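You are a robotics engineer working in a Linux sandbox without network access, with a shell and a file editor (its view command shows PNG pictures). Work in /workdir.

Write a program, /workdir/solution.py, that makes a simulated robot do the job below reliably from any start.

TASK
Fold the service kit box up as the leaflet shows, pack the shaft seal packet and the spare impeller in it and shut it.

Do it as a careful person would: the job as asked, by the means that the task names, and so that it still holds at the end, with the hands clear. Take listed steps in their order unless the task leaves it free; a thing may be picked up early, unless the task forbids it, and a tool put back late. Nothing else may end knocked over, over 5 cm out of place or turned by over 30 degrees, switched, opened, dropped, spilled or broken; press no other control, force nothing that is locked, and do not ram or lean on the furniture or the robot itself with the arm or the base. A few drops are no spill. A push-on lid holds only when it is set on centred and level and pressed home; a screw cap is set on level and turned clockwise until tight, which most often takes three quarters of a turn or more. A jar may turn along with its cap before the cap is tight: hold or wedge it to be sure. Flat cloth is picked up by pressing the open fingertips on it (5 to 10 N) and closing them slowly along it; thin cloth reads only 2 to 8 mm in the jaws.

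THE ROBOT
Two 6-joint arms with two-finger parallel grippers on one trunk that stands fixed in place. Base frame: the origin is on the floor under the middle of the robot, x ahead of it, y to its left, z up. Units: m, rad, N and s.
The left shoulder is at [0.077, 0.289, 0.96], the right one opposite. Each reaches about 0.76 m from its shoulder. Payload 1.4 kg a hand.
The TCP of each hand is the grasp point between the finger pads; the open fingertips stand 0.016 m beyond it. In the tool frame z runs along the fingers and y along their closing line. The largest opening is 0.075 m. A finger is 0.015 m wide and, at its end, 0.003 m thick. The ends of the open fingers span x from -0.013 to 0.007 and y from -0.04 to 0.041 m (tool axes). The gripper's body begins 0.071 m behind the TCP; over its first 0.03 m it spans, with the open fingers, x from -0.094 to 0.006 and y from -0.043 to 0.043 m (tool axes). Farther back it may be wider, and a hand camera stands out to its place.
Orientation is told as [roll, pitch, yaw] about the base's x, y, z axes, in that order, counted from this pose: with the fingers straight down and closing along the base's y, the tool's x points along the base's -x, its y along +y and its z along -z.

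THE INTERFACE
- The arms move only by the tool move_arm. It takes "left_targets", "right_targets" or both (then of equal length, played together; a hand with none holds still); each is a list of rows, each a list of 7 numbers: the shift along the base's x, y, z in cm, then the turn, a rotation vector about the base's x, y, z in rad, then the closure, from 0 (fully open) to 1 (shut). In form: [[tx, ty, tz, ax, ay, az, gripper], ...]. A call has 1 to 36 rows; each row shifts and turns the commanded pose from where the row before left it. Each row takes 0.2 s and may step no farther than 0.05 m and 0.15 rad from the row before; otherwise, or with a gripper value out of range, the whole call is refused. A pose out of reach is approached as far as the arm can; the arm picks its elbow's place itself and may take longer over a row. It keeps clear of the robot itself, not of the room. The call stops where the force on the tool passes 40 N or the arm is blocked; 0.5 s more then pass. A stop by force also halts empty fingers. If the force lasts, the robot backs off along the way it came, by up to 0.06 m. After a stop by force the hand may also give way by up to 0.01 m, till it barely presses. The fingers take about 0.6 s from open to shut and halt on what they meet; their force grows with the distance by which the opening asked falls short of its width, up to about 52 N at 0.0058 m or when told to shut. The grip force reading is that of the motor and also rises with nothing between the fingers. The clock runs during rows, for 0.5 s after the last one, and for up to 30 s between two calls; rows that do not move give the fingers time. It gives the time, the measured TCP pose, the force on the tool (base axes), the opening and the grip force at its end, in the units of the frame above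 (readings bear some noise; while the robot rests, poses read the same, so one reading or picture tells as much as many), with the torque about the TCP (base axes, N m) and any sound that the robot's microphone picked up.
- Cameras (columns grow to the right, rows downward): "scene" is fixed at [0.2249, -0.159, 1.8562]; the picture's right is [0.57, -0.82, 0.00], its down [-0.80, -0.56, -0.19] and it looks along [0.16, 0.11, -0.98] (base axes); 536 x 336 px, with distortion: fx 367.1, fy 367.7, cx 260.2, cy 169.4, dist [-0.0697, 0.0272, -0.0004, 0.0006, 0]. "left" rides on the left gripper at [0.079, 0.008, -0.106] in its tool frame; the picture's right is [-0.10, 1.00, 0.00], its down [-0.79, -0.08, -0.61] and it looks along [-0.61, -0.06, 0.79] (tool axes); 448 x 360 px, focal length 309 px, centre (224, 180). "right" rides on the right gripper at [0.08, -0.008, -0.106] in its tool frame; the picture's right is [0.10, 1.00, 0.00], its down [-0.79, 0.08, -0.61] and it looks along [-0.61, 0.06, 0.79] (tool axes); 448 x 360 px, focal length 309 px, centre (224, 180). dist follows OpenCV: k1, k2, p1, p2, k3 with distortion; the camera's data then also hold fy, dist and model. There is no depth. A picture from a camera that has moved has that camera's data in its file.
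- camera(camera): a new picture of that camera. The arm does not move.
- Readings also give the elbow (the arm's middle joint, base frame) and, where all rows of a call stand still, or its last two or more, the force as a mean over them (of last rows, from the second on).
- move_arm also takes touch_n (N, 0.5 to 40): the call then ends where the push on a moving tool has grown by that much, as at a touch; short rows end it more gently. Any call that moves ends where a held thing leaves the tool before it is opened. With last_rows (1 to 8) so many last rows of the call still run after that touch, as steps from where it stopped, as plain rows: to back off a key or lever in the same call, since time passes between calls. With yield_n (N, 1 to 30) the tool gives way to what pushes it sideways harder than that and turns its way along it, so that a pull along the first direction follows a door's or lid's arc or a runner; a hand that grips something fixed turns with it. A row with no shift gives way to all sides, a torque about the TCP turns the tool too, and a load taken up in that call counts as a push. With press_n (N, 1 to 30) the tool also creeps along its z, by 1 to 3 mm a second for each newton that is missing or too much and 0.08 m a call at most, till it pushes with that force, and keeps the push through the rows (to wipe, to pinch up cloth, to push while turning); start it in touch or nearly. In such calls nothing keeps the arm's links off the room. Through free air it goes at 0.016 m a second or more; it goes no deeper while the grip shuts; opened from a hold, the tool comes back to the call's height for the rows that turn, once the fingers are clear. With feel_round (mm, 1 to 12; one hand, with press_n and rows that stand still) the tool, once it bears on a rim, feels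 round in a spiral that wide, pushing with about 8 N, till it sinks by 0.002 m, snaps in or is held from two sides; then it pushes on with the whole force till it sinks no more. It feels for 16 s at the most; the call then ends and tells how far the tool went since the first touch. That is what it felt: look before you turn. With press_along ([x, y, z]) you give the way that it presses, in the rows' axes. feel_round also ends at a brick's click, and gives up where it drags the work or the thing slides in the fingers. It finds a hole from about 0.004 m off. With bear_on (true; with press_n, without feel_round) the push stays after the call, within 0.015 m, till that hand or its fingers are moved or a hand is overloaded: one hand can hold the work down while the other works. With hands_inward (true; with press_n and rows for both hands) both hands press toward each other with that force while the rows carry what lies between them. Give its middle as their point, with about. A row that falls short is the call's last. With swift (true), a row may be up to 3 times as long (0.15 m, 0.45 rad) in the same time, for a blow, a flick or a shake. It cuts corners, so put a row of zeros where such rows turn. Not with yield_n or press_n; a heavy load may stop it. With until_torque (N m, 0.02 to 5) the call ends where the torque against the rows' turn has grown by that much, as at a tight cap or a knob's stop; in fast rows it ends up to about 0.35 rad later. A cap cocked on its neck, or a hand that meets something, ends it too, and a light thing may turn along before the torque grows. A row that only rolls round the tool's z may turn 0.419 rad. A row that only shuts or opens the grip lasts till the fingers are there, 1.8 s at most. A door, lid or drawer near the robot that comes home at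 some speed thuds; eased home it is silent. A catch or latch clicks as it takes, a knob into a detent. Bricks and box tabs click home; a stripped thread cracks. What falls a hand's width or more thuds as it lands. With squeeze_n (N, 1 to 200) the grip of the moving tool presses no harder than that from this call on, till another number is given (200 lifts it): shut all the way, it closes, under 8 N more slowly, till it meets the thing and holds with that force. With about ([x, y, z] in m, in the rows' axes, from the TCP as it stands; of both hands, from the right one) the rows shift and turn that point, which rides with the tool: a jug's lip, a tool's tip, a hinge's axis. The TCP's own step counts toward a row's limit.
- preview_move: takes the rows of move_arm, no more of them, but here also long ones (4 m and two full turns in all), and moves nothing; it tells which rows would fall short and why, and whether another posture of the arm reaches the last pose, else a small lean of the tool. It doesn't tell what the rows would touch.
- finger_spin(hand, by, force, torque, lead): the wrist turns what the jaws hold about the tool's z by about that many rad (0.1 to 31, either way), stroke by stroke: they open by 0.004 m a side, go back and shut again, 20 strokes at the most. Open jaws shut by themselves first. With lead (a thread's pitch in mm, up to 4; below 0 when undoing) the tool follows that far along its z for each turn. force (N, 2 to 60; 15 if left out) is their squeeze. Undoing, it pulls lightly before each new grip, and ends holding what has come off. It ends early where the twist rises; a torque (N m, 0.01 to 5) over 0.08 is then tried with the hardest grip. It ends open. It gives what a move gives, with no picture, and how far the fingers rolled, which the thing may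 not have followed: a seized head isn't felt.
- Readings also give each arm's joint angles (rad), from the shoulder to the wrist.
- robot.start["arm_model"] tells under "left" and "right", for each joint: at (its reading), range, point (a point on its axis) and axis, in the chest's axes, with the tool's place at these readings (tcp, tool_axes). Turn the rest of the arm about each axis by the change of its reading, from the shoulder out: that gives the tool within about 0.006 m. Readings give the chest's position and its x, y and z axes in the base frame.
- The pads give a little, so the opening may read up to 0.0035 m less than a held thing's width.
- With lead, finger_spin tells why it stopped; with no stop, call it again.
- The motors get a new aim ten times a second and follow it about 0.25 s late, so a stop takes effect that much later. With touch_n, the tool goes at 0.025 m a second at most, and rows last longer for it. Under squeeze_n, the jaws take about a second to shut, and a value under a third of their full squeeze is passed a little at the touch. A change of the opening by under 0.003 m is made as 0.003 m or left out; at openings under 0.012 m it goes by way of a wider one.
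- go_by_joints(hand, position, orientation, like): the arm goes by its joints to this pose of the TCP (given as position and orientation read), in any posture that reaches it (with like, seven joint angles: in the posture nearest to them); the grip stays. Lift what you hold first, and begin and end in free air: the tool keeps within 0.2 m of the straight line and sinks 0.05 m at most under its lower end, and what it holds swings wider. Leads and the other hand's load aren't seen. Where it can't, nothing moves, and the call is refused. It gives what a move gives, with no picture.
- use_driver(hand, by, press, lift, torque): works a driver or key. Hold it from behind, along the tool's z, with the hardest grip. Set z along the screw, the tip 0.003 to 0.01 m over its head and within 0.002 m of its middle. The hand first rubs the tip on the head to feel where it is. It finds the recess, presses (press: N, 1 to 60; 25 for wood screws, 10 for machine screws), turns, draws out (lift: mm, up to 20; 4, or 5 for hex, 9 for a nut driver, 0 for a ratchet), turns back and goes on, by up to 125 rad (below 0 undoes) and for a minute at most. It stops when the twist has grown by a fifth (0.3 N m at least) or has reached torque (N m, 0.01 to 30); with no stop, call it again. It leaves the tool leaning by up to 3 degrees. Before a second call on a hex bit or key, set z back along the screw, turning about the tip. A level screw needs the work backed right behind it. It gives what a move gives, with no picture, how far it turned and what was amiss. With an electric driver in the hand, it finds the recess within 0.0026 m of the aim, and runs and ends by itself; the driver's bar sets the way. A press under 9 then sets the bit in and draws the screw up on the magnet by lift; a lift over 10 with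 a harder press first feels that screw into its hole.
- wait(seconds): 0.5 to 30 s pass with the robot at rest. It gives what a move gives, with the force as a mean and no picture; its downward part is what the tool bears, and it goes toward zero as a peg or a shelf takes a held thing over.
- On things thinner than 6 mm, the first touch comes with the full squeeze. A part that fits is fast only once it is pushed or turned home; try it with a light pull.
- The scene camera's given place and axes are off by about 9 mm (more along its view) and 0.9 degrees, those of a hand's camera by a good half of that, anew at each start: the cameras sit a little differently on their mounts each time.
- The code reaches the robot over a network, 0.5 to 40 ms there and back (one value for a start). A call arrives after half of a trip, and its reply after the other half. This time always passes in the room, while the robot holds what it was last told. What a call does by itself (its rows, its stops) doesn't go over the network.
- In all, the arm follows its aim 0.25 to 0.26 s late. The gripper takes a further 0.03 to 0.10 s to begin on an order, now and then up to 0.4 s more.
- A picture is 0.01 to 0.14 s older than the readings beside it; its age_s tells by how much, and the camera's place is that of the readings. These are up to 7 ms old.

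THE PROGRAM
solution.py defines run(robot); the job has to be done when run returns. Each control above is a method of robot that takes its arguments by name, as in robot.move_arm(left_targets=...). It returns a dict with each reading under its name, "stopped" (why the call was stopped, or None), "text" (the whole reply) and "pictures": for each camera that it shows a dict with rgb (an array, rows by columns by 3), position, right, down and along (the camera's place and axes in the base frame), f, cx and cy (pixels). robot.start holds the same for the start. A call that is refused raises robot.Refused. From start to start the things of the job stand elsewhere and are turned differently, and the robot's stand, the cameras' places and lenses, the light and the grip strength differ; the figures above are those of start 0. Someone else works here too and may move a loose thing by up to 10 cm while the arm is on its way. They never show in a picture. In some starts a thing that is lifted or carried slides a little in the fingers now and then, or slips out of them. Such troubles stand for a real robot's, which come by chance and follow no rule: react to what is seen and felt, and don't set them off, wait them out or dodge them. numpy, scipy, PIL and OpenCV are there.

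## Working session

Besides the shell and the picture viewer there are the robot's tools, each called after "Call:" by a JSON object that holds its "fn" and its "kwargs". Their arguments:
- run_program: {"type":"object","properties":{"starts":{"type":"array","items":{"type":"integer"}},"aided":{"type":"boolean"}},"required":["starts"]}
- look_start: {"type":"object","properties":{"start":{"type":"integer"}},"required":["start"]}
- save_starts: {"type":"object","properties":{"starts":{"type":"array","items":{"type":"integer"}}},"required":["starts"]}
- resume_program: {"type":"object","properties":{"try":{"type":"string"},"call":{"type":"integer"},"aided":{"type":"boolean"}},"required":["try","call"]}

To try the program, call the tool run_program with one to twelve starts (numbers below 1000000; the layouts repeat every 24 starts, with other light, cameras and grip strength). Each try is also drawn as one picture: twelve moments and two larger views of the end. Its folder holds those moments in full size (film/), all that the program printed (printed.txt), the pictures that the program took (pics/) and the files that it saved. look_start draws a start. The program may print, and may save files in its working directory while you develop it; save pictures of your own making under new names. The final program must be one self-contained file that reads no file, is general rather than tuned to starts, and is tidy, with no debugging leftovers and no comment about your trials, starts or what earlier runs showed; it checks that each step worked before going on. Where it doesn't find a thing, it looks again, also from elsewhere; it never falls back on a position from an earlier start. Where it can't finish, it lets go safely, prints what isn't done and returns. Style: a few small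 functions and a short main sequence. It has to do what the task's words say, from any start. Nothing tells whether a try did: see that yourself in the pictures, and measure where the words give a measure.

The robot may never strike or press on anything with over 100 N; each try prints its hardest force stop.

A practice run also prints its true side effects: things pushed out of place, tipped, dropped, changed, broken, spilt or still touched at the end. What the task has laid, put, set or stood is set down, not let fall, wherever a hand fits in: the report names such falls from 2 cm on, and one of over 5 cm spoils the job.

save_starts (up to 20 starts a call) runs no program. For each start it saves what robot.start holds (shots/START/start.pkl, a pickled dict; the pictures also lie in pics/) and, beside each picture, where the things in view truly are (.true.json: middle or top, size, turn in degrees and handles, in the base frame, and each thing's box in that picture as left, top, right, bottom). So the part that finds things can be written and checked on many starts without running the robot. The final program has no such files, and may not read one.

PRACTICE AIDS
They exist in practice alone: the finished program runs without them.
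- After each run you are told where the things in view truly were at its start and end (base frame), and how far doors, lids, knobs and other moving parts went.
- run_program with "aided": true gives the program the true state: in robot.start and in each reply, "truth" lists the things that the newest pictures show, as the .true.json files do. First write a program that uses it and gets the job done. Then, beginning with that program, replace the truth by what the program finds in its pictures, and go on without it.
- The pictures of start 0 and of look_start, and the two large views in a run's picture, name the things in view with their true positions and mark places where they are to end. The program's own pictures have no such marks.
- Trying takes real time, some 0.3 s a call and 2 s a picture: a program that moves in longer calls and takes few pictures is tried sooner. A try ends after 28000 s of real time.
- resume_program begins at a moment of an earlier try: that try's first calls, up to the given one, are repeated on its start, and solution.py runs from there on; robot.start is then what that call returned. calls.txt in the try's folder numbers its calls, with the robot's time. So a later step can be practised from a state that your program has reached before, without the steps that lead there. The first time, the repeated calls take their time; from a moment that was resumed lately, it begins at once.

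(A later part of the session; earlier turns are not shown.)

```bash
cd /workdir; cat dev/p3.py
```

```text
from p2 import *
from collections import namedtuple
from itertools import product
from scipy.spatial.distance import cdist
HOLD = 18
MOST_GIVE = 118.0
SHUT = 1.0

# ---------------------------------------------------------------- choosing postures

POSE_SCALE = vec(14, 14, 4)
READY = {"left": vec(245, 420, 930), "right": vec(300, -330, 930)}


def rate(rig, name, tips, axes, force, opening=OPEN):
    """How well an arm follows each path (1 is comfortable, below 0 impossible), and where its balls pass.

    The robot's own guards watch the commanded posture, which a press leads far beyond the true one: both count.
    """
    shoulder = rig.arms[name].shoulder
    joints, margin = rig.joints_for(name, tips, axes)
    tcp, R, joint_axes, points = chain(shoulder, joints)
    lever = np.cross(joint_axes, (tcp + R @ TIP)[..., None, :] - points)
    lag = np.sum(lever * (force @ rig.axes.T)[..., None, :], -1) / STIFFNESS
    lag /= np.maximum(np.linalg.norm(np.sum(lever * lag[..., None], -2), axis=-1, keepdims=True) / MOST_GIVE, 1)
    margin = np.min([margin, 0.03 + np.minimum(joints + lag - JOINT_LOW, JOINT_HIGH - joints - lag).min(-1),
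                     5 * (0.25 - np.abs(lag).max(-1))], 0)
    joints = np.concatenate([joints, joints + lag], -2)
    balls = balls_of(shoulder, joints, np.tile(np.broadcast_to(opening, len(force)), 2)[:, None, None])
    camera = balls[..., :margin.shape[-1], 6, 2].min(-1) - TABLE - 45
    worst = np.min([margin.min(-1) / 0.15, rig.room(balls).min(-1) / 20, camera / 20], 0)
    return np.minimum(worst, 1) - 0.1 * np.abs(joints[..., 5]).max(-1), balls


def clearance(points, tips, axes, opening):
    """Distance from a hand in each pose to the nearest of the points."""
    local = np.einsum("...ki,...ij->...kj", points - tips[..., None, :], axes)
    x, y, back = local[..., 0], np.abs(local[..., 1]) - opening / 2, -local[..., 2]
    fingers = np.max([-back, x - 7, (-x - 6 - 1.1 * back) / 1.5, -x - 96, (y - 3 - 0.5 * back) / 1.1, y - 58], 0)
    return np.minimum(fingers, np.linalg.norm(local + TIP - BALLS[6], axis=-1) - 35).min(-1)


def postures(leans, step):
    """Tool axes with the fingers leaning in all directions and the camera on all sides, and their lean."""
    choices = list(product(leans, range(0, 360, step), range(0, 360, step)))
    return np.array([leaning(toward, lean) @ upright(side) for lean, toward, side in choices]), np.array(choices)[:, 0]


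def level_postures(leans, step):
    """Tool axes with both fingertips at one height, and their lean."""
    choices = list(product(leans, range(0, 360, step)))
    return np.array([leaning(side, lean) @ upright(side) for lean, side in choices]), np.abs(choices)[:, 0]


PUSH_AXES, PUSH_LEAN = postures((8, 18, 28, 38), 30)


def panel_frame(rig, name, **angles):
    """Rotation and shift of a panel in the box frame, with some creases set to other angles."""
    values = [angles.get(n, rig.belief.angle(n)) for n in NAMES]
    rotations, shifts = fold_up(np.zeros(3), 0, values)[:2]
    return (rotations, shifts) if name is None else (rotations[NAMES.index(name)], shifts[NAMES.index(name)])


def raised_card(rig, *states, skip=None):
    """Outline points of the card that stand above the table, now and in the states to come."""
    points, kept = [], np.array(NAMES)[EDGE_PANEL] != skip
    for angles in ({},) + states:
        rotations, shifts = panel_frame(rig, None, **angles)
        points.append((np.einsum("nij,nj->ni", rotations[EDGE_PANEL], EDGE_POINT) + shifts[EDGE_PANEL])[kept][::3])
    points = np.concatenate(points)
    return np.r_[points[points[:, 2] > 12], [-1000 * Z]]


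# ways for one hand to keep the box still: fingertip places, tool axes, costs, the downward force, and the jaws' opening
Holds = namedtuple("Holds", "tips axes cost press opening")


def pins(rig, places, *states, opening=OPEN):
    """The fingertips press the card down: apart, they keep it from turning too; shut, they need less room."""
    axes, lean = level_postures(range(-36, 37, 12), 15) if opening == OPEN else postures((10, 22, 34), 30)
    tips, axes, lean = np.repeat(places, len(axes), 0), np.tile(axes, (len(places), 1, 1)), np.tile(lean, len(places))
    room = clearance(raised_card(rig, *states), tips, axes, opening)
    return Holds(tips + 6 * np.abs(axes[:, 2, :1]) * Z, axes, lean / 150 + np.maximum(1.5 - room / 6, 0), HOLD, opening)


def grips(rig, panels=("side+", "side-"), press=0, *states):
    """The jaws take a raised side wall or wing from above."""
    tips, axes, cost = [], [], []
    for panel in panels:
        card, flap = raised_card(rig, *states, skip=panel), FLAPS[panel]
        for slide, side, lean in product(np.linspace(-1.2, 1.2, 6) * flap.slides[-1], (90, 270), range(-30, 41, 10)):
            tips.append(flap.crease + slide * Y + (flap.length - 27) * Z)
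            axes.append(leaning(side, -lean) @ upright(side))
            cost.append(abs(lean) / 150 + max(2 - clearance(card, tips[-1], axes[-1], 50) / 5, 0))
    return Holds(np.array(tips), np.array(axes), np.array(cost), press, 0)


def hold_cost(rig, holds):
    """The holds' own costs, and those of pressing where the table does not back the card."""
    spread = holds.opening / 2 * holds.axes[:, :, 1]
    return holds.cost + holds.press / 300 * (rig.overhang(holds.tips + spread) + rig.overhang(holds.tips - spread))


def best_of(scores, places, count):
    """The highest scores in each neighbourhood of places."""
    group = np.unique(np.round(places / 20), axis=0, return_inverse=True)[1].ravel()
    order = np.argsort(-scores)
    return np.concatenate([order[group[order] == g][:count] for g in range(group.max() + 1)])


def gaps(postures, path):
    """For each posture of one arm, the least distance from it to the other arm along a path."""
    distance = cdist(postures.reshape(-1, 3), path.reshape(-1, 3)).reshape(len(postures), len(RADII), -1, len(RADII))
    return (distance.min(2) - RADII - RADII[:, None]).min((1, 2))


def share_out(rig, tips, axes, force, opening, cost, holds):
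    """Pick the working hand and one of its paths, and the other hand's hold."""
    best = (-np.inf,)
    for name in HANDS:
        work, a = rate(rig, name, tips, axes, force, opening)
        hold, b = rate(rig, other(name), holds.tips[:, None] + [0 * Z, 70 * Z], np.stack([holds.axes] * 2, 1),
                       np.array([-holds.press * Z, 0 * Z]), vec(holds.opening, OPEN))
        work, hold = work - cost, hold - rig.vary(hold_cost(rig, holds))
        shortlist = best_of(hold, holds.tips, 30)
        for i in sorted(best_of(work, tips[:, 1], 20), key=lambda i: -work[i]):
            twist = np.abs(np.cross(tips[i] - holds.tips[shortlist, None], force)[..., 2]).max(-1) * (holds.opening > 0)
            total = work[i] + hold[shortlist] - np.maximum(twist - 75 - 3 * holds.opening, 0) / 200
            j, total = shortlist[total > best[0]], total[total > best[0]]
            if len(j):
                gap = np.minimum(*(gaps(b[j, 2 * k], half) for k, half in enumerate(np.split(a[i], 2))))
                total += np.minimum(gap / 10 - 2.3, 0)
                k = total.argmax()
                best = max(best, (total[k], name, i, j[k], (work[i], hold[j[k]], gap[k])))
    return best


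# ---------------------------------------------------------------- holding and moving the box

def lift_off(rig, name):
    """Let go and raise the hand."""
    arm = rig.arms[name]
    if arm.width == 0:
        rig.to(name, force=0 * Z)
        rig.jaws(name, min(arm.opening + 30, OPEN))
        rig.play(may_slip=True)
    rig.to(name, force=0 * Z)
    arm.point = TIP
    p = rig.at(name, commanded=True)[0]
    rig.to(name, p + max(np.clip(150 - p[2], 0, 30), 90 - p[2]) * Z, speed=100)


def withdraw(rig, *names):
    """Take the hands to their own sides."""
    for name in names:
        if np.linalg.norm(rig.arms[name].pose()[0] - READY[name]) > 25:
            lift_off(rig, name)
            rig.travel(name, rig.local(READY[name]), rig.axes.T @ leaning(0, 15) @ upright(180), width=OPEN)
            rig.play(may_slip=True)
        if name in rig.adrift:
            rig.resync(name)


def hover(rig, name, tip, axes, width=OPEN):
    rig.arms[name].point = TIP
    rig.travel(name, tip, axes, width)
    rig.stay(name)
    rig.play()


def peer(rig, place, distance, sides, hands=HANDS):
    """Hover near a place, with a camera on one of its sides and turned toward it. Returns the hand."""
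    choices = list(product(sides, (0, 12, 24)))
    tips = np.array([place + distance * heading(side) for side, _ in choices])
    axes = np.array([leaning(side, -lean) @ upright(side) for side, lean in choices])
    scores = []
    for name in hands:
        score, balls = rate(rig, name, tips[:, None], axes[:, None], np.zeros((1, 3)))
        gap = gaps(balls[:, 0], rig.arms[other(name)].balls())
        scores.append(score + np.minimum(gap / 10 - 3, 0) - np.array(choices)[:, 1] / 100)
    hand, i = np.unravel_index(rig.vary(np.array(scores)).argmax(), np.shape(scores))
    print("peer", hands[hand], round(scores[hand][i], 2), np.array(choices[i]))
    hover(rig, hands[hand], tips[i], axes[i])
    return hands[hand]


def approach(rig, name, tip, axes):
    """Hover at a place in the box frame and see exactly where the box is, from elsewhere if need be."""
    origin = rig.origin
    for view in range(3):
        if view < 2:
            hover(rig, name, tip + 70 * view * Z, axes)
        else:
            peer(rig, vec(0, 30, 170), 60, range(0, 360, 30), (name,))
        share = rig.look(name)
        print("look", name, round(share, 2))
        if share > 0.55:
            break
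    else:
        raise Stuck("the box's outline is not to be seen")
    if np.linalg.norm(rig.origin - origin) > 35:
        raise Stuck("the box is not where it was")
    if view:
        hover(rig, name, tip, axes)


def take_hold(rig, name, holds, j):
    place = holds.tips[j]
    approach(rig, name, place + 80 * Z, holds.axes[j])
    if holds.opening == 0:
        rig.to(name, place + 45 * Z, width=50, speed=100)
        rig.to(name, place)
        rig.play()
        if not nip(rig, name, 25):
            raise Stuck("a wall was missed")
    else:
        rig.jaws(name, holds.opening)
        rig.to(name, place + 14 * Z, speed=100)
        rig.to(name, place, speed=25)
    rig.to(name, force=-min(holds.press, MOST_GIVE / rig.arms[name].give(Z)) * Z)
    rig.play()
    rig.debug("hold", name)


def find_box_again(rig):
    belief = rig.belief
    place, yaw, agrees = rig.overview("scene").find_box(belief.origin, belief.x[3] + np.arange(-40, 41, 2), belief.angles, 160)
    print("again", place, yaw, round(agrees, 2))
    if agrees > 0.7 and np.linalg.norm((vec(*place[:2], yaw) - belief.pose) / POSE_SCALE) > 2:
        belief.place_box(place, yaw)
        rig.use_box_frame()
    belief.loosen(6, 2)


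def way_to(rig, pose):
    """The shift in the box frame and the turn that lead to a pose."""
    return rig.local(vec(*pose[:2], rig.origin[2])), pose[2] - rig.belief.x[3]


def slide_box(rig, pose, holds):
    """Take the box by a wall and slide it over the table to a pose, or as far toward it as one hand can go."""
    stages, best = [(0, 70), (0, 0), (0.5, 0), (1, 0), (1, 70)], (-np.inf,)
    for share, name in product((1, 0.7, 0.5, 0.3), HANDS):
        shift, twist = (share * part for part in way_to(rig, pose))
        tips = np.stack([holds.tips @ turn(Z, u * twist).T + u * shift + up * Z for u, up in stages], 1)
        axes = np.stack([turn(Z, u * twist) @ holds.axes for u, _ in stages], 1)
        score = rate(rig, name, tips, axes, np.zeros((5, 3)))[0] - rig.vary(holds.cost) + share / 2
        if score.max() > best[0]:
            best = score.max(), name, score.argmax(), shift, twist, tips
    score, name, j, shift, twist, tips = best
    print("slide", name, round(score, 2), holds.tips[j], shift, round(twist))
    take_hold(rig, name, holds, j)
    p0, R0 = rig.at(name)
    count = int(max(np.linalg.norm(tips[j, 3] - tips[j, 1]) / 10, abs(twist) / 3)) + 1
    for u in np.arange(1, count + 1) / count:
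        T = turn(Z, u * twist)
        rig.to(name, T @ holds.tips[j] + u * shift + 2 * Z, T @ holds.axes[j])
    rig.stay(name)
    rig.play()
    rig.debug("slid", name)
    p1, R1 = rig.at(name)
    turned = logm(R1 @ R0.T)[2] / DEG
    rig.belief.x[:2] += (rig.axes @ (p1 - turn(Z, turned) @ p0))[:2]
    rig.belief.x[3] += turned
    rig.belief.loosen(8, 4)
    rig.use_box_frame()
    lift_off(rig, name)
    rig.to(name, rig.at(name, commanded=True)[0] + 25 * Z, width=OPEN)
    rig.stay(name, 3)
    rig.play()
    share = rig.look(name)
    print("look", round(share, 2))
    withdraw(rig, name)


DRAG_PLACES = np.array([[x, y, CARD] for x in (-60, 0, 60) for y in (-160, -105, -50, 0, 50, 105, 160, 240)]
                       + [[x, y, CARD] for x in (-112, 112) for y in (-50, 0, 50)])


def drag_blank(rig, pose, press=9):
    """Slide and turn the flat blank under the fingertips of both hands."""
    shift, twist = way_to(rig, pose)

    def moved(places, u):
        return places @ turn(Z, u * twist).T + u * shift

    stages = [(0, 70), (0, 0), (0.5, 0), (1, 0), (1, 70)]
    axes, lean = postures((5, 15, 25), 45)
    tips = np.stack([moved(DRAG_PLACES, u) + up * Z for u, up in stages], 1)
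    force = np.array([-press * Z * (up == 0) for _, up in stages])
    scores, balls, picks = [], [], []
    for name in HANDS:
        score, passed = rate(rig, name, np.repeat(tips[:, None], len(axes), 1),
                             np.broadcast_to(axes[:, None], (len(tips), len(axes), 5, 3, 3)), force, 0)
        picks.append((score - lean / 100).argmax(1))
        scores.append(rig.vary((score - lean / 100).max(1)) - rig.overhang(tips).max(1) / 8)
        balls.append(passed[np.arange(len(tips)), picks[-1]])
    gap = (np.linalg.norm(balls[0][:, None, :, :, None] - balls[1][:, :, None], axis=-1) - RADII - RADII[:, None]).min((2, 3, 4))
    total = (scores[0][:, None] + scores[1] + np.minimum(gap / 12 - 3, 0)
             + np.minimum(cdist(DRAG_PLACES, DRAG_PLACES) / 300, 1))
    pair = np.unravel_index(total.argmax(), total.shape)
    print("drag", total[pair], DRAG_PLACES[list(pair)].ravel(), gap[pair])
    places = dict(zip(HANDS, DRAG_PLACES[list(pair)]))
    for name, i, pick in zip(HANDS, pair, picks):
        approach(rig, name, places[name] + 70 * Z, axes[pick[i]])
    for name, place in places.items():
        rig.to(name, place + 14 * Z, width=1)
        rig.to(name, place, speed=25)
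        rig.to(name, force=-press * Z)
    rig.play()
    before = np.array([rig.at(name)[0] for name in HANDS])
    count = int(max(np.linalg.norm(moved(p, 1) - p) for p in before) / 10) + 1
    for u in np.arange(1, count + 1) / count:
        for name, place in zip(HANDS, before):
            drag = 0.35 * press * unit(moved(place, u + 0.01) - moved(place, u) + 1e-9)
            rig.to(name, moved(place, u), force=drag - press * Z, speed=200)
< truncated lines 318-367 >
...hare = rig.look(name, picture)
    print("measure", panel, coarse, round(share, 2), round(rig.belief.angle(panel)))
    return share


def inspect(rig, name, panel, expected, least):
    """Check a crease from above the finished work, and withdraw both hands."""
    rig.belief.expect(panel, expected, 6)
    lift_off(rig, name)
    hover(rig, name, *rig.vantage)
    measure(rig, name, panel)
    withdraw(rig, name, other(name))
    if rig.belief.angle(panel) < least:
        raise Stuck(f"the {panel} does not stay folded")


def review(rig, panel):
    """Look along a crease and return its angle."""
    R, t = panel_frame(rig, panel)
    _, _, axis, outline = PANELS[panel]
    middle, axis = R @ vec(*np.mean(outline, 0), 0) + t, R @ axis
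    above = middle * [1, 1, 0] + 140 * Z
    if abs(axis[2]) > 0.7:
        name = peer(rig, above, 0, range(0, 360, 30))
    else:
        name = peer(rig, above, 125, bearing(axis) + vec(-15, 0, 15, 165, 180, 195))
    measure(rig, name, panel)
    withdraw(rig, name, other(name))
    return rig.belief.angle(panel)


def sweep(rig, routes, rows_held=15):
    """Lead each hand through its stations.

    A soft arm only keeps to its path if it is led by the card's resistance, so that push is corrected on the way.
    """
    more = {name: np.zeros(3) for name in routes}
    for k, stations in enumerate(zip(*(route + route[-1:] * 2 for route in routes.values()))):
        for name, s in zip(routes, stations):
            rig.arms[name].point = s.point
            rig.to(name, s.place, s.axes, s.force + more[name], s.opening, speed=40)
            rig.stay(name)
        rig.play(may_slip=True)
        for name, s in zip(routes, stations):
            error = (s.place - rig.at(name)[0]) * (k > 0)
            more[name] += error / vec(11, 11, 8) if s.normal is None else error @ s.normal * s.normal / 10
            more[name] *= min(1, 3 / max(np.linalg.norm(more[name]), 1e-6))
            rig.debug(f"swept {s.place} {more[name]}", name)
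    rig.stay(name, rows_held)
    rig.play()
    rig.debug("held", name)


def slack_start(stations):
    return [stations[0]._replace(force=0 * Z)] + stations[1:]


def back_off(rig, name, stations):
    for s in stations[::-1]:
        rig.arms[name].point = s.point
        rig.to(name, s.place, s.axes, 0 * Z, s.opening)


def set_after(held):
    """The angle to which a crease springs back."""
    return 0.635 * held - 6


def jaws_across(out, side, lean, tilt):
    """Tool axes with the jaws closing across a crease; the fingers lean along it and tilt toward the free edge."""
    along = np.cross(out, Z)
    return turn(along, tilt) @ turn(out, lean) @ upright(bearing(along) + side)


def finger(out, axes, opening):
    """The fingertip that lies farther along `out`, in the tool frame."""
    return TIP + np.sign(out @ axes[:, 1]) * opening / 2 * Y


# a point on its crease, the direction to its free edge, its length, the force that bends it there, places along it
Flap = namedtuple("Flap", "crease out length bend slides")
FLAPS = {"flap": Flap(FLAP * Y, Y, 44.7, 4.2, (-35, 0, 35)),
         "front": Flap(-END * Y, -Y, 109.2, 2.3, (-12, 0, 12)), "top": Flap(-129.6 * Y, -Y, 56.2, 4, (-12, 0, 12))}
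for _m, _tag in ((1, "+"), (-1, "-")):
    FLAPS["side" + _tag] = Flap(_m * SIDE * X, _m * X, 53.5, 3.7, (-40, -20, 0, 20, 40))
    FLAPS["wing" + _tag] = Flap(_m * WING * X + 215 * Y, _m * X, 45.5, 3.7, (-20, -8, 4))
EDGE_PUSH = 8.3


def hook_choices(flap):
    """Places along the crease, sides for the camera, leans and tilts, with their costs."""
    choices = list(product(flap.slides, (0, 180), range(-24, 25, 6), (-8, -18, -28)))
    return choices, [(lean / 35) ** 2 + abs(slide) / 300 + tilt / 100 for slide, _, lean, tilt in choices]


def hook_route(flap, angles, slide, side, lean, tilt):
    """The outer finger at the flat flap's edge, and then behind the flap at each of the angles."""
    crease, out, length, bend, _ = flap
    crease = crease + slide * np.abs(np.cross(out, Z)) + 6 * abs(np.sin(lean * DEG)) * Z
    axes = jaws_across(out, side, lean, -7)
    stations = [Station(crease + length * out, axes, OPEN, finger(out, axes, OPEN), -out, -3 * Z - EDGE_PUSH * out)]
    for angle in angles:
        now, opening = np.interp(angle, (70, 125), (-7, tilt)), np.interp(angle, (60, 100), (OPEN, 26))
        T, axes = turn(np.cross(out, Z), angle), jaws_across(out, side, lean, now)
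        overlap = np.interp(angle, (35, 55, 85, 100, 135), (11, 8, 13, 13, 9))
        place = T @ (length * out - CARD / 2 * Z - overlap * turn(np.cross(out, Z), max(90 - angle + now, 0)) @ out)
        place[2] = max(2, place[2] + CARD / 2)
        stations.append(Station(crease + place, axes, opening, finger(out, axes, opening), T @ Z if angle < 50 else None,
                                bend * T @ (Z - np.interp(angle, (35, 70), (1, 0)) * out)))
    return stations


def lift_edge(rig, name, flap, edge, axes, effort):
    """Press a finger's pad against a flat flap's edge and carry the edge up by friction. Tells whether it came."""
    holder, out = other(name), flap.out
    held, press = rig.arms[holder].force @ rig.axes, effort * min(EDGE_PUSH, 3.2 * flap.bend)
    rig.to(name, edge + 9 * out + 16 * Z, axes, speed=100)
    rig.stay(name)
    rig.to(name, edge + 9 * out, speed=25)
    rig.to(name, force=-4 * Z)
    rig.to(name, edge, force=-4 * Z - 6 * out, speed=15)
    rig.to(holder, force=held + 2 * out)
    rig.stay(name, 2)
    rig.play()
    rig.debug("at edge", name)
    crease = rig.at(name)[0] * [1, 1, 0] + edge[2] * Z - flap.length * out
    rig.to(name, force=-2 * Z - press * out)
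    rig.to(holder, force=held + (press - 4.5) * out)
    for angle in np.r_[0:18:2, 18:40:3]:
        T = turn(np.cross(out, Z), angle)
        rig.to(name, crease + flap.length * T @ out, force=T @ (flap.bend * min(0.08 + angle / 16.5, 1) * Z - press * out))
    for dwell in (2, 2, 10):
        rig.stay(name, dwell)
        rig.play()
        along, _, short = (rig.at(name)[0] - crease) @ T @ np.stack([out, out, -Z], 1)
        came = along > flap.length - 12
        rig.debug(f"lifted {along:.0f} {short:.0f}", name)
        if not came:
            break
        rig.to(name, force=rig.arms[name].force @ rig.axes + np.clip((short - 3) / 9, 0, 1.5) * T @ Z)
    rig.to(name, force=np.zeros(3))
    rig.to(holder, force=held)
    rig.to(name, crease + (flap.length + 12) * out + 38 * Z)
    return came


def lift_flap(rig, name, flap, choice, angle):
    """Raise a flap's edge far enough for a finger to get behind it, and put the finger there."""
    edge, = hook_route(flap, (), *choice)
    rig.arms[name].point = edge.point
    if angle > 35:
        rig.to(name, edge.place + 12 * flap.out + 75 * Z)
    elif not any(lift_edge(rig, name, flap, edge.place, jaws_across(flap.out, *choice[1:3], tilt), effort)
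                 for tilt, effort in ((-7, 1.04), (-4, 1.11), (-8, 1.11), (-5, 1.16), (-10, 1.16), (-7, 1.22))):
        raise Stuck("a flap could not be lifted")
    rig.to(name, edge.place + 12 * flap.out + 2 * Z, edge.axes)
    rig.play(); rig.debug("released", name)


def bear_down(rig, name, station, depth):
    """Press ever harder till the finger has sunk by the given depth, and hold it there."""
    way = unit(station.force / np.linalg.norm(station.force) - Z)
    rig.to(name, force=8 * way)
    rig.stay(name, 3)
    rig.play()
    start, force, sunk = rig.at(name)[0], 8, 0
    for _ in range(25):
        force = np.clip(force + np.clip((depth - sunk) / 4, -1, 1.5), 8, 20)
        rig.to(name, start + sunk * unit(station.force), force=force * way)
        rig.stay(name)
        rig.play()
        sunk = (rig.at(name)[0] - start) @ unit(station.force)
        rig.debug(f"bear {force:.1f} {sunk:.1f}", name)
        if sunk > depth - 1:
            break
    rig.to(name, force=(force - 3) * way)
    rig.stay(name, 15)
    rig.play()
    rig.debug("held", name)


def fold_flap(rig, panel, holds, over, least):
    """Lift a flap's edge, hook the finger behind it, carry it past upright and hold it till the crease has set."""
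    if rig.retries and review(rig, panel) > least + 2:
        return
    flap = FLAPS[panel]
    choices, cost = hook_choices(flap)
    name, choice = team_up(rig, choices, lambda *c: hook_route(flap, (60, min(100, over), over), *c), cost, holds)
    lift_flap(rig, name, flap, choice, rig.belief.angle(panel))
    for child in NAMES:
        if PANELS[child][0] == panel:
            rig.belief.expect(child, -28 if "ear" in child else 24, 10)
    if panel.startswith(("side", "wing")):
        stations = hook_route(flap, np.linspace(15, 138, 13), *choice)[1:]
        sweep(rig, {name: slack_start(stations)}, 0)
        bear_down(rig, name, stations[-1], (10.5 if "side" in panel else 5) + 4 * (rig.belief.angle(panel) > 70))
    else:
        flap = flap._replace(length=min(flap.length, 97))
        stations = hook_route(flap, np.arange(over, 10, -11)[::-1], *choice)[1:]
        sweep(rig, {name: slack_start(stations)})
    back_off(rig, name, stations[5:])
    inspect(rig, name, panel, set_after(over), least)


BASE_PLACES = np.array([[x, y, CARD] for x in range(-40, 41, 20) for y in range(-60, 61, 20)])
LID_PLACES = np.array([[x, y, CARD] for x in range(-60, 61, 20) for y in (165, 185, 205, 220, 235)])
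WING_HOLDS = np.array([[x, y, CARD] for x in (10, -10, -30) for y in (197, 215, 233)])


def nip(rig, name, squeeze=20):
    """Shut the jaws and tell whether they hold a single sheet of card."""
    rig.jaws(name, 0)
    rig.play(squeeze_n=squeeze)
    rig.debug("nipped", name)
    return 1 < rig.arms[name].opening < 4.5


def fold_ear(rig, m, n, holds):
    """Take an ear by its upper edge, swing it in past square and hold it till its crease has set."""
    wall, panel = "side" + "+-"[m < 0], ("front" if n < 0 else "back") + " ear" + "+-"[m < 0]

    def route(side, lean, early, count=5):
        stations = []
        for k, angle in enumerate(np.linspace(rig.belief.angle(panel) + early, 148, count)):
            R, t = panel_frame(rig, panel, **{panel: angle, wall: min(rig.belief.angle(wall), 88)})
            toward = bearing(n * R[:, 1])
            stations.append(Station(R @ vec(m * 126, n * (EAR + 37), CARD / 2) + t,
                                    leaning(toward, lean) @ upright(toward + side), 0 if k else 60, TIP, None, 0 * Z))
        return stations

    if rig.retries and review(rig, panel) > 85:
        return
    choices = list(product((0, 180), range(-24, 25, 6), (8, 22)))
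    name, choice = team_up(rig, choices, route, [(lean / 40) ** 2 + early / 200 for _, lean, early in choices], holds)
    first, *stations = route(*choice, 18)
    rig.to(name, first.place + 25 * Z, first.axes, width=66)
    rig.to(name, first.place)
    rig.play()
    if not nip(rig, name):
        raise Stuck("the " + panel + " was missed")
    for s in stations:
        rig.to(name, s.place, s.axes, 0.7 * Z)
    sweep(rig, {name: [stations[-1]._replace(force=0.7 * Z)] * 3}, 30)
    back_off(rig, name, stations[11:])
    inspect(rig, name, panel, set_after(148), 82)


FRONT_HOLDS = np.array([[x, y, CARD] for x in (-25, 0, 25) for y in (15, 30, 45, 55)])
RAISE_HOLDS = np.array([[x, y, CARD] for x in (-25, 0, 25) for y in (10, 25, 40)])
# the angles of the front wall, its top and its inner wall; how far along that the finger pushes; how hard ahead and down
ROLL = [(15, 10, 0, 52, 0, 0), (28, 10, 0, 44, 0, 0), (40, 10, 0, 38, 0.5, 0), (52, 10, 0, 32, 1.5, 0), (64, 12, 0, 28, 2, 0),
        (76, 15, 0, 26, 2.5, 0), (88, 20, 2, 26, 3, 0.5), (90, 32, 5, 26, 4, 2), (90, 46, 7, 26, 4, 4), (90, 60, 8, 26, 4, 6),
        (90, 74, 9, 26, 3, 7), (90, 88, 10, 26, 2, 8), (90, 90, 14, 28, 2, 8), (90, 90, 22, 30, 2, 8),
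        (90, 90, 32, 32, 1, 7), (90, 90, 42, 35, 0, 7), (90, 90, 50, 39, 0, 6), (90, 90, 57, 43, 0, 5), (90, 90, 62, 46, 0, 4)]


def click_tabs(rig, name):
    """Pinch the rolled wall flat, wring the eased jaws down it till its tabs click, and press its top level."""
    arm = rig.arms[name]
    for squeeze in (15, 35, 45, 55):
        if arm.opening > 10:
            rig.jaws(name, 0)
            rig.stay(name, 5)
            rig.play(may_slip=True, squeeze_n=squeeze)
            rig.debug("pinched", name)
    if arm.opening > 10:
        raise Stuck("the inner wall does not go down")
    arm.point, arm.aim, flat = TIP, arm.joints, arm.opening
    wall, axes = rig.at(name)[0] * [1, 1, 0], rig.at(name)[1]

    def pinch(width):
        rig.to(name, force=0 * Z)
        rig.jaws(name, 13)
        rig.to(name, wall + 16 * Z, axes, force=2 * Z)
        rig.play(may_slip=True, squeeze_n=200)
        rig.jaws(name, width)
        rig.stay(name, 4)
        rig.play(may_slip=True)
        rig.debug("eased", name)

    for ease in (0.8, 1.1, 0.6, 0.8, 1.4, 0.4):
        if rig.clicks < 2:
            pinch(flat + ease)
            rig.to(name, force=-15 * Z)
            for twist in (7, -7, 7, 0):
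                rig.to(name, R=turn(Y, twist) @ axes)
            rig.play(may_slip=True)
            rig.debug("slid", name)
            pinch(flat - 1)
    rig.to(name, force=0 * Z)
    rig.jaws(name, 26)
    rig.play(may_slip=True, squeeze_n=30)
    rig.to(name, wall + 72 * Z)
    rig.jaws(name, 2)
    rig.to(name, wall + 57 * Z + Y, speed=25)
    rig.to(name, force=-16 * Z)
    rig.stay(name, 15)
    rig.play()
    rig.debug("topped", name)
    if rig.clicks < 2:
        raise Stuck("the tabs did not click")


def roll_front(rig, holds):
    """Push the front wall upright, roll its inner wall over the ears and squeeze the two together till the tabs click."""
    def route(slide, side, lean, tilt, steps=[ROLL[k] for k in (0, 6, 11, -1)]):
        stations = []
        for front, top, inner, radius, ahead, down in steps:
            R, t = panel_frame(rig, "inner", front=front, top=top, inner=inner)
            place, normal = R @ vec(slide, -136.5 - radius, 0) + t, R[:, 2]
            axes = jaws_across(-Y, side, lean, -np.interp(top + inner, (90, 140), (tilt, 0)))
            opening = np.interp(top + inner, (100, 125), (58, place[1] + END + 6))
            back = np.array([[0, 0, 0], [0, 3, 0], [0, 7.5, -13]]) * [1, np.sign(axes[1, 1]), 1] @ axes.T
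            stations.append(Station(place - (back @ normal).max() * normal, axes, opening, finger(Y, axes, opening),
                                    None, vec(0, ahead, -down)))
        return stations

    choices = list(product((-15, 0, 15), (0, 180), range(-24, 25, 6), (-10, 0, 10, 20)))
    name, choice = team_up(rig, choices, route, [(lean / 35) ** 2 + abs(slide) / 300 - tilt / 50
                                                 for slide, _, lean, tilt in choices], holds)
    rig.jaws(name, 58)
    sweep(rig, {name: route(*choice, ROLL)}, 2)
    for panel in ("top", "inner"):
        rig.belief.expect(panel, 90, 20)
    rig.belief.expect("front", 90, 5)
    click_tabs(rig, name)
    withdraw(rig, name, other(name))
```

```bash
cd /workdir; sed -n 312,372p dev/p3.py; cat dev/p4.py
```

```text
    before = np.array([rig.at(name)[0] for name in HANDS])
    count = int(max(np.linalg.norm(moved(p, 1) - p) for p in before) / 10) + 1
    for u in np.arange(1, count + 1) / count:
        for name, place in zip(HANDS, before):
            drag = 0.35 * press * unit(moved(place, u + 0.01) - moved(place, u) + 1e-9)
            rig.to(name, moved(place, u), force=drag - press * Z, speed=200)
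    for name in HANDS:
        rig.stay(name, 2)
    rig.play()
    after = np.array([rig.at(name)[0] for name in HANDS])
    rig.debug(f"dragged {(after - moved(before, 1)).ravel()}")
    for name in HANDS:
        rig.to(name, force=-press * Z)
        rig.to(name, force=np.zeros(3))
        rig.to(name, rig.at(name, commanded=True)[0] + 70 * Z, speed=100)
        rig.to(name, width=OPEN)
        rig.stay(name, 4)
    rig.play()
    turned = bearing((after[0] - after[1]) @ turn(Z, bearing(before[0] - before[1])))
    rig.belief.place_box(rig.origin + rig.axes @ (after - before @ turn(Z, turned).T).mean(0), rig.belief.x[3] + turned)
    shares = [rig.look(name) for name in HANDS]
    print("looks", np.round(shares, 2).tolist())
    withdraw(rig, *HANDS)


# ---------------------------------------------------------------- folding

# where a point of the hand is to be, the tool axes, the jaws' opening, that point, the way it pushes, and its force
Station = namedtuple("Station", "place axes opening point normal force")


def team_up(rig, choices, route, cost, holds):
    """Hold the box with one hand and bring the other over the start of the best route. Returns hand and choice."""
    def above(station):
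        return station._replace(place=station.place * [1, 1, 0] + max(80, station.place[2] + 40) * Z, opening=OPEN, force=0 * Z)

    routes = [[above(r[0]), *r, above(r[-2])] for r in (route(*choice) for choice in choices)]
    tips = np.array([[s.place + s.axes @ (TIP - s.point) for s in r] for r in routes])
    axes = np.array([[s.axes for s in r] for r in routes])
    score, name, i, j, parts = share_out(rig, tips, axes, np.array([s.force for s in routes[0]]),
                                         np.array([s.opening for s in routes[0]]), rig.vary(cost), holds)
    print(name, np.array(parts), choices[i], "hold", holds.tips[j], holds.axes[j, :, 2] * 10, holds.axes[j, :, 0] * 10)
    take_hold(rig, other(name), holds, j)
    rig.belief.loosen(2, 1.5)
    approach(rig, name, tips[i, 0], axes[i, 0])
    rig.vantage = tips[i, -1], axes[i, -1]
    return name, choices[i]


def measure(rig, name, panel):
    """Read a crease's angle in this hand's picture. Returns the share of the box's outline that agrees."""
    picture = rig.picture(name)
    rig.belief.loosen(3, 1)
    rig.belief.expect(panel, rig.overview(name, picture).find_angle(rig.belief, panel), 6)
    coarse = rig.belief.angle(panel)
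    share = rig.look(name, picture)
    print("measure", panel, coarse, round(share, 2), round(rig.belief.angle(panel)))
    return share


def inspect(rig, name, panel, expected, least):
from p3 import *

# ---------------------------------------------------------------- the packet and the impeller

LEANS = np.arange(-10, 46, 5)
PACKED = {"packet": vec(31, 3, CARD), "impeller": vec(-41, 3, CARD)}

# a hand, its place over the table, and how far its fingers lean ahead
VANTAGES = [("right", 350, -170, -5), ("right", 450, -170, 22), ("left", 450, 80, 22), ("right", 440, -40, 0),
            ("right", 500, -300, 15), ("left", 380, 150, 0)]


def see_item(rig, item, camera, within):
    """Look for an item on the table round its last known place, and tell whether it was seen."""
    overview = rig.overview(camera)
    allowed = ~grown(~rig.table, 2) & ~grown(rig.box_cells(overview.eye) | rig.leaflet, 2)
    place, yaw, agrees = overview.find_item(item, rig.items[item][0], allowed, within)
    print("see", item, camera, place[:2], yaw, round(agrees, 2))
    if agrees > 0.6:
        rig.items[item] = place, yaw
    return agrees > 0.6


def look_down(rig, name, x, y, lean):
    """Take a hand to where its camera has a wide view of the table."""
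    hover(rig, name, rig.local(vec(x, y, 920)), rig.axes.T @ leaning(0, lean) @ upright(180))


def find_item(rig, item):
    """Look from above, and then with each hand from several places."""
    withdraw(rig, *HANDS)
    if see_item(rig, item, "scene", 1000):
        return
    for name, *vantage in VANTAGES:
        look_down(rig, name, *vantage)
        seen = see_item(rig, item, name, 1000)
        withdraw(rig, name)
        if seen:
            return
    raise Stuck(f"the {item} is not to be seen")


def item_place(rig, item):
    return rig.local(rig.items[item][0]) * [1, 1, 0]


def free_room(rig, item, keep_clear):
    """For each grid cell, the distance to the table's edge or to whatever else is there."""
    others = [hull for n, pose in rig.items.items() if n != item for hull in item_hulls(n, *pose)]
    return distance_to(~rig.table | rig.leaflet | rig.box_cells() | silhouette(others) | keep_clear)


def obstacles(rig, item):
    """Points of the raised card and of the other item's top, in the box frame."""
    others = [rig.local(item_hulls(n, *pose)[0]) for n, pose in rig.items.items() if n != item]
    return np.concatenate([raised_card(rig)] + [hull[hull[:, 2] > 8] for hull in others])


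def grasp_paths(rig, item, name, places, sides):
    """For each place, camera side and lean: the fingertips' place, the tool axes, and a score for going down there."""
    axes = np.array([[leaning(side, -lean) @ upright(side) for lean in LEANS] for side in sides])
    tips = places[:, None, None] + 7 * axes[..., 2] / -axes[..., 2:, 2] + (7 + 6 * np.abs(axes[..., 2:, 0])) * Z
    axes = np.broadcast_to(axes, tips.shape + (3,))
    score = rate(rig, name, tips[..., None, :] + [0 * Z, 70 * Z], np.stack([axes] * 2, -3), np.zeros((2, 3)))[0]
    things = obstacles(rig, item)
    room = np.array([clearance(things, t, a, 66) for t, a in zip(tips, axes)])
    return tips, axes, score - np.abs(LEANS - 10) / 150 - np.maximum(1.5 - room / 4, 0)


def plan_carry(rig, item, goals, goal_sides, goal_cost):
    """The best hand, and its poses for picking up and for setting down, which share one lean."""
    yaw = rig.items[item][1] - rig.belief.x[3]
    sides = (yaw, yaw + 180) if item == "packet" else range(0, 360, 15)
    best = (-np.inf,)
    for name in HANDS:
        *pick, first = grasp_paths(rig, item, name, item_place(rig, item)[None], sides)
        *put, second = grasp_paths(rig, item, name, goals, goal_sides)
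        second = second - np.reshape(goal_cost, (-1, 1, 1))
        for k in range(len(LEANS)):
            i, j = (np.unravel_index(s[..., k].argmax(), s.shape[:2]) + (k,) for s in (first, second))
            score = min(first[i], second[j]) + 0.1 * (first[i] + second[j])
            if score > best[0]:
                best = score, name, [a[i] for a in pick], [a[j] for a in put]
    return best


def pick_up(rig, item, name, tip, axes):
    """Close the jaws on the item with the fingertips down on the table, and lift it a little."""
    rig.to(name, tip + 28 * Z, axes)
    rig.to(name, tip, force=-1.5 * Z, speed=40)
    rig.stay(name)
    rig.play()
    rig.debug("down", name)
    if rig.at(name)[0][2] > tip[2] + 9:
        raise Stuck(f"a finger came down on the {item}")
    rig.to(name, force=0 * Z)
    rig.jaws(name, 0)
    rig.play(squeeze_n=20)
    rig.debug("gripped", name)
    if abs(rig.arms[name].opening - SIZES[item][1]) > 9:
        raise Stuck(f"the {item} is not in the jaws")
    rig.to(name, tip + 25 * Z)


def set_down(rig, item, name, tip, axes):
    """Lower the item till it bears, and let go. Tells whether it got all the way down."""
    rig.to(name, tip + 30 * Z, axes)
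    rig.stay(name)
    rig.play()
    if rig.at(name)[0][2] < tip[2] + 38:
        rig.to(name, tip + 12 * Z)
        rig.to(name, tip, force=-2.5 * Z, speed=25)
        rig.stay(name, 2)
        rig.play()
    rig.debug("set", name)
    if abs(rig.arms[name].opening - SIZES[item][1]) > 9:
        raise Stuck(f"the {item} has slipped out")
    down = rig.at(name)[0][2] < tip[2] + 10
    rig.to(name, force=0 * Z)
    if down:
        rig.jaws(name, 66)
    rig.to(name, tip + (80 if down else 120) * Z)
    rig.play()
    return down


def close_in(rig, item, *goal):
    """Bring a hand over the item, going by its own camera. Returns the plan for carrying it, or None."""
    for _ in range(5):
        score, name, (tip, axes), put = plan_carry(rig, item, *goal)
        print("carry", item, name, round(score, 2), tip, axes[:, 2] * 10, put[0], put[1][:, 0] * 10)
        if score < 0.25:
            return None
        rig.arms[name].point, over = TIP, tip + 20 * Z - 50 * axes[:, 2]
        if np.linalg.norm(rig.at(name)[0] - over) < 16 and np.linalg.norm(logm(rig.at(name)[1] @ axes.T)) < 0.4:
            return name, (tip, axes), put
        withdraw(rig, other(name))
        hover(rig, name, over, axes)
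        if not see_item(rig, item, name, 130):
            find_item(rig, item)
    raise Stuck(f"the {item} could not be closed in on")


def carry(rig, item, goals, goal_sides, goal_cost=0):
    """Take an item to the best of the goals, low over the table. Tells whether any could be reached."""
    plan = close_in(rig, item, goals, goal_sides, goal_cost)
    if not plan:
        return False
    name, (tip, axes), (goal, put) = plan
    pick_up(rig, item, name, tip, axes)
    whence = rig.arms[name].pose()
    way, things = np.linspace(tip, goal, 30), obstacles(rig, item)
    heights = np.clip(22 + np.max(things[:, 2] * (cdist(way[:, :2], things[:, :2]) < 85), 1), 25, 73)
    rise = max(np.argmax(heights > 25) - 1, 0)
    rig.to(name, way[rise] + 25 * Z, speed=100)
    rig.to(name, way[rise] + heights.max() * Z)
    hover(rig, name, goal + heights.max() * Z, put, width=0)
    for _ in range(3):
        if np.linalg.norm(goal) < SIDE:
            before = rig.origin
            share = rig.look(name)
            print("look", name, round(share, 2), rig.origin - before)
            rig.to(name, goal + 73 * Z, put)
        rig.debug("carried", name)
        if set_down(rig, item, name, goal, put):
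            rig.items[item] = rig.origin + rig.axes @ (goal * [1, 1, 0]), rig.items[item][1] + logm(put @ axes.T)[2] / DEG
            return True
    tip, axes = rig.local(whence[0]), rig.axes.T @ whence[1]
    hover(rig, name, tip + 73 * Z, axes, width=0)
    set_down(rig, item, name, tip, axes)
    raise Stuck(f"the {item} could not be set down")


def draw_in(rig, item):
    """Press a fingertip on an item that is too far off to be gripped, and draw it nearer."""
    room, card, best = free_room(rig, item, False), rig.belief.outline()[::3], (-np.inf,)
    place, home = rig.items[item][0], rig.arms["right"].shoulder
    for name, roll, lean, toward, far in product(HANDS, (90, -90), (50, 56, 62, 68), range(-60, 61, 15), range(50, 211, 40)):
        path = place - np.linspace(0.3, 1, 6)[:, None] * far * heading(bearing(place - home) + toward)
        radial = bearing(place - rig.arms[name].shoulder)
        axes = rig.axes.T @ leaning(radial, lean) @ upright(radial + roll)
        tips = rig.local(np.array([place, path[-1]])) + SIZES[item] * Z + axes @ (TIP - finger(-Z, axes, OPEN))
        score, balls = rate(rig, name, np.linspace(*tips, 4), np.array([axes] * 4), np.array([-5 * Z] * 4))
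        gap = min((cdist(balls[:4].reshape(-1, 3), card).min(1) - np.tile(RADII, 4)).min() + 35, lookup(room, path).min())
        score -= lean / 200 + far / 1000 + max(np.linalg.norm((path[-1] - home)[:2]) - 515, 0) / 80 + max(50 - gap, 0) / 5
        if score > best[0]:
            best = score, name, axes, rig.local(path[-1]) - rig.local(place)
    score, name, axes, shift = best
    print("draw", item, name, round(score, 2), shift)
    rig.arms[name].point = finger(-Z, axes, OPEN)
    rig.travel(name, item_place(rig, item) + 75 * Z + 0.2 * shift, axes, width=OPEN)
    rig.stay(name)
    rig.play()
    before = item_place(rig, item)
    if see_item(rig, item, name, 130) and np.linalg.norm(item_place(rig, item) - before) < 35:
        top = item_place(rig, item) + SIZES[item] * Z
        rig.to(name, top + 25 * Z)
        rig.to(name, top, speed=30)
        rig.to(name, force=-5 * Z)
        rig.to(name, force=2 * unit(shift) - 5 * Z)
        rig.to(name, top + shift, speed=40)
        rig.to(name, force=-5 * Z)
        rig.play()
        rig.debug("drawn", name)
    withdraw(rig, name)
    find_item(rig, item)


def put_aside(rig, item, keep_clear=False):
    """Take an item to a free spot that the right hand reaches with ease, or else draw it nearer."""
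    for neighbour in set(rig.items) - {item}:
        see_item(rig, neighbour, "scene", 200)
    room, spots = free_room(rig, item, keep_clear)[::5, ::5], GRID[::5, ::5]
    cost = (np.maximum(np.linalg.norm((spots - rig.arms["right"].shoulder)[..., :2], axis=2) - 480, 0) / 200
            + np.linalg.norm(spots - rig.items[item][0], axis=2) / 1500 + np.maximum(62 - room, 0) / 25)
    best = np.argsort(cost, None)[:6]
    if not carry(rig, item, rig.local(spots.reshape(-1, 3)[best]) * [1, 1, 0], range(0, 360, 30), cost.flat[best] / 2):
        draw_in(rig, item)
    withdraw(rig, *HANDS)
    find_box_again(rig)


def shows_in_box(rig, item, overview):
    floor = (np.abs(rig.local(GRID)[..., :2]) < (SIDE, END)).all(-1)
    place, _, agrees = overview.find_item(item, rig.origin, floor, 80, on_card=True)
    print("inside", item, rig.local(place), round(agrees, 2))
    return agrees > 0.35


def lies_in_box(rig, item):
    name = peer(rig, PACKED[item] + 110 * Z, -10, (0, 150, 180, 210))
    picture = rig.picture(name)
    rig.belief.loosen(3, 1)
    rig.look(name, picture)
    inside = shows_in_box(rig, item, rig.overview(name, picture))
    withdraw(rig, name, other(name))
    return inside


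def pack(rig, item):
    """Set an item down in the box, unless it has slipped into it already."""
    if not (rig.retries and lies_in_box(rig, item)):
        for _ in range(5):
            if carry(rig, item, PACKED[item][None], (0, 180)):
                break
            put_aside(rig, item)
        if not lies_in_box(rig, item):
            raise Stuck(f"the {item} is not in the box")
    del rig.items[item]
```

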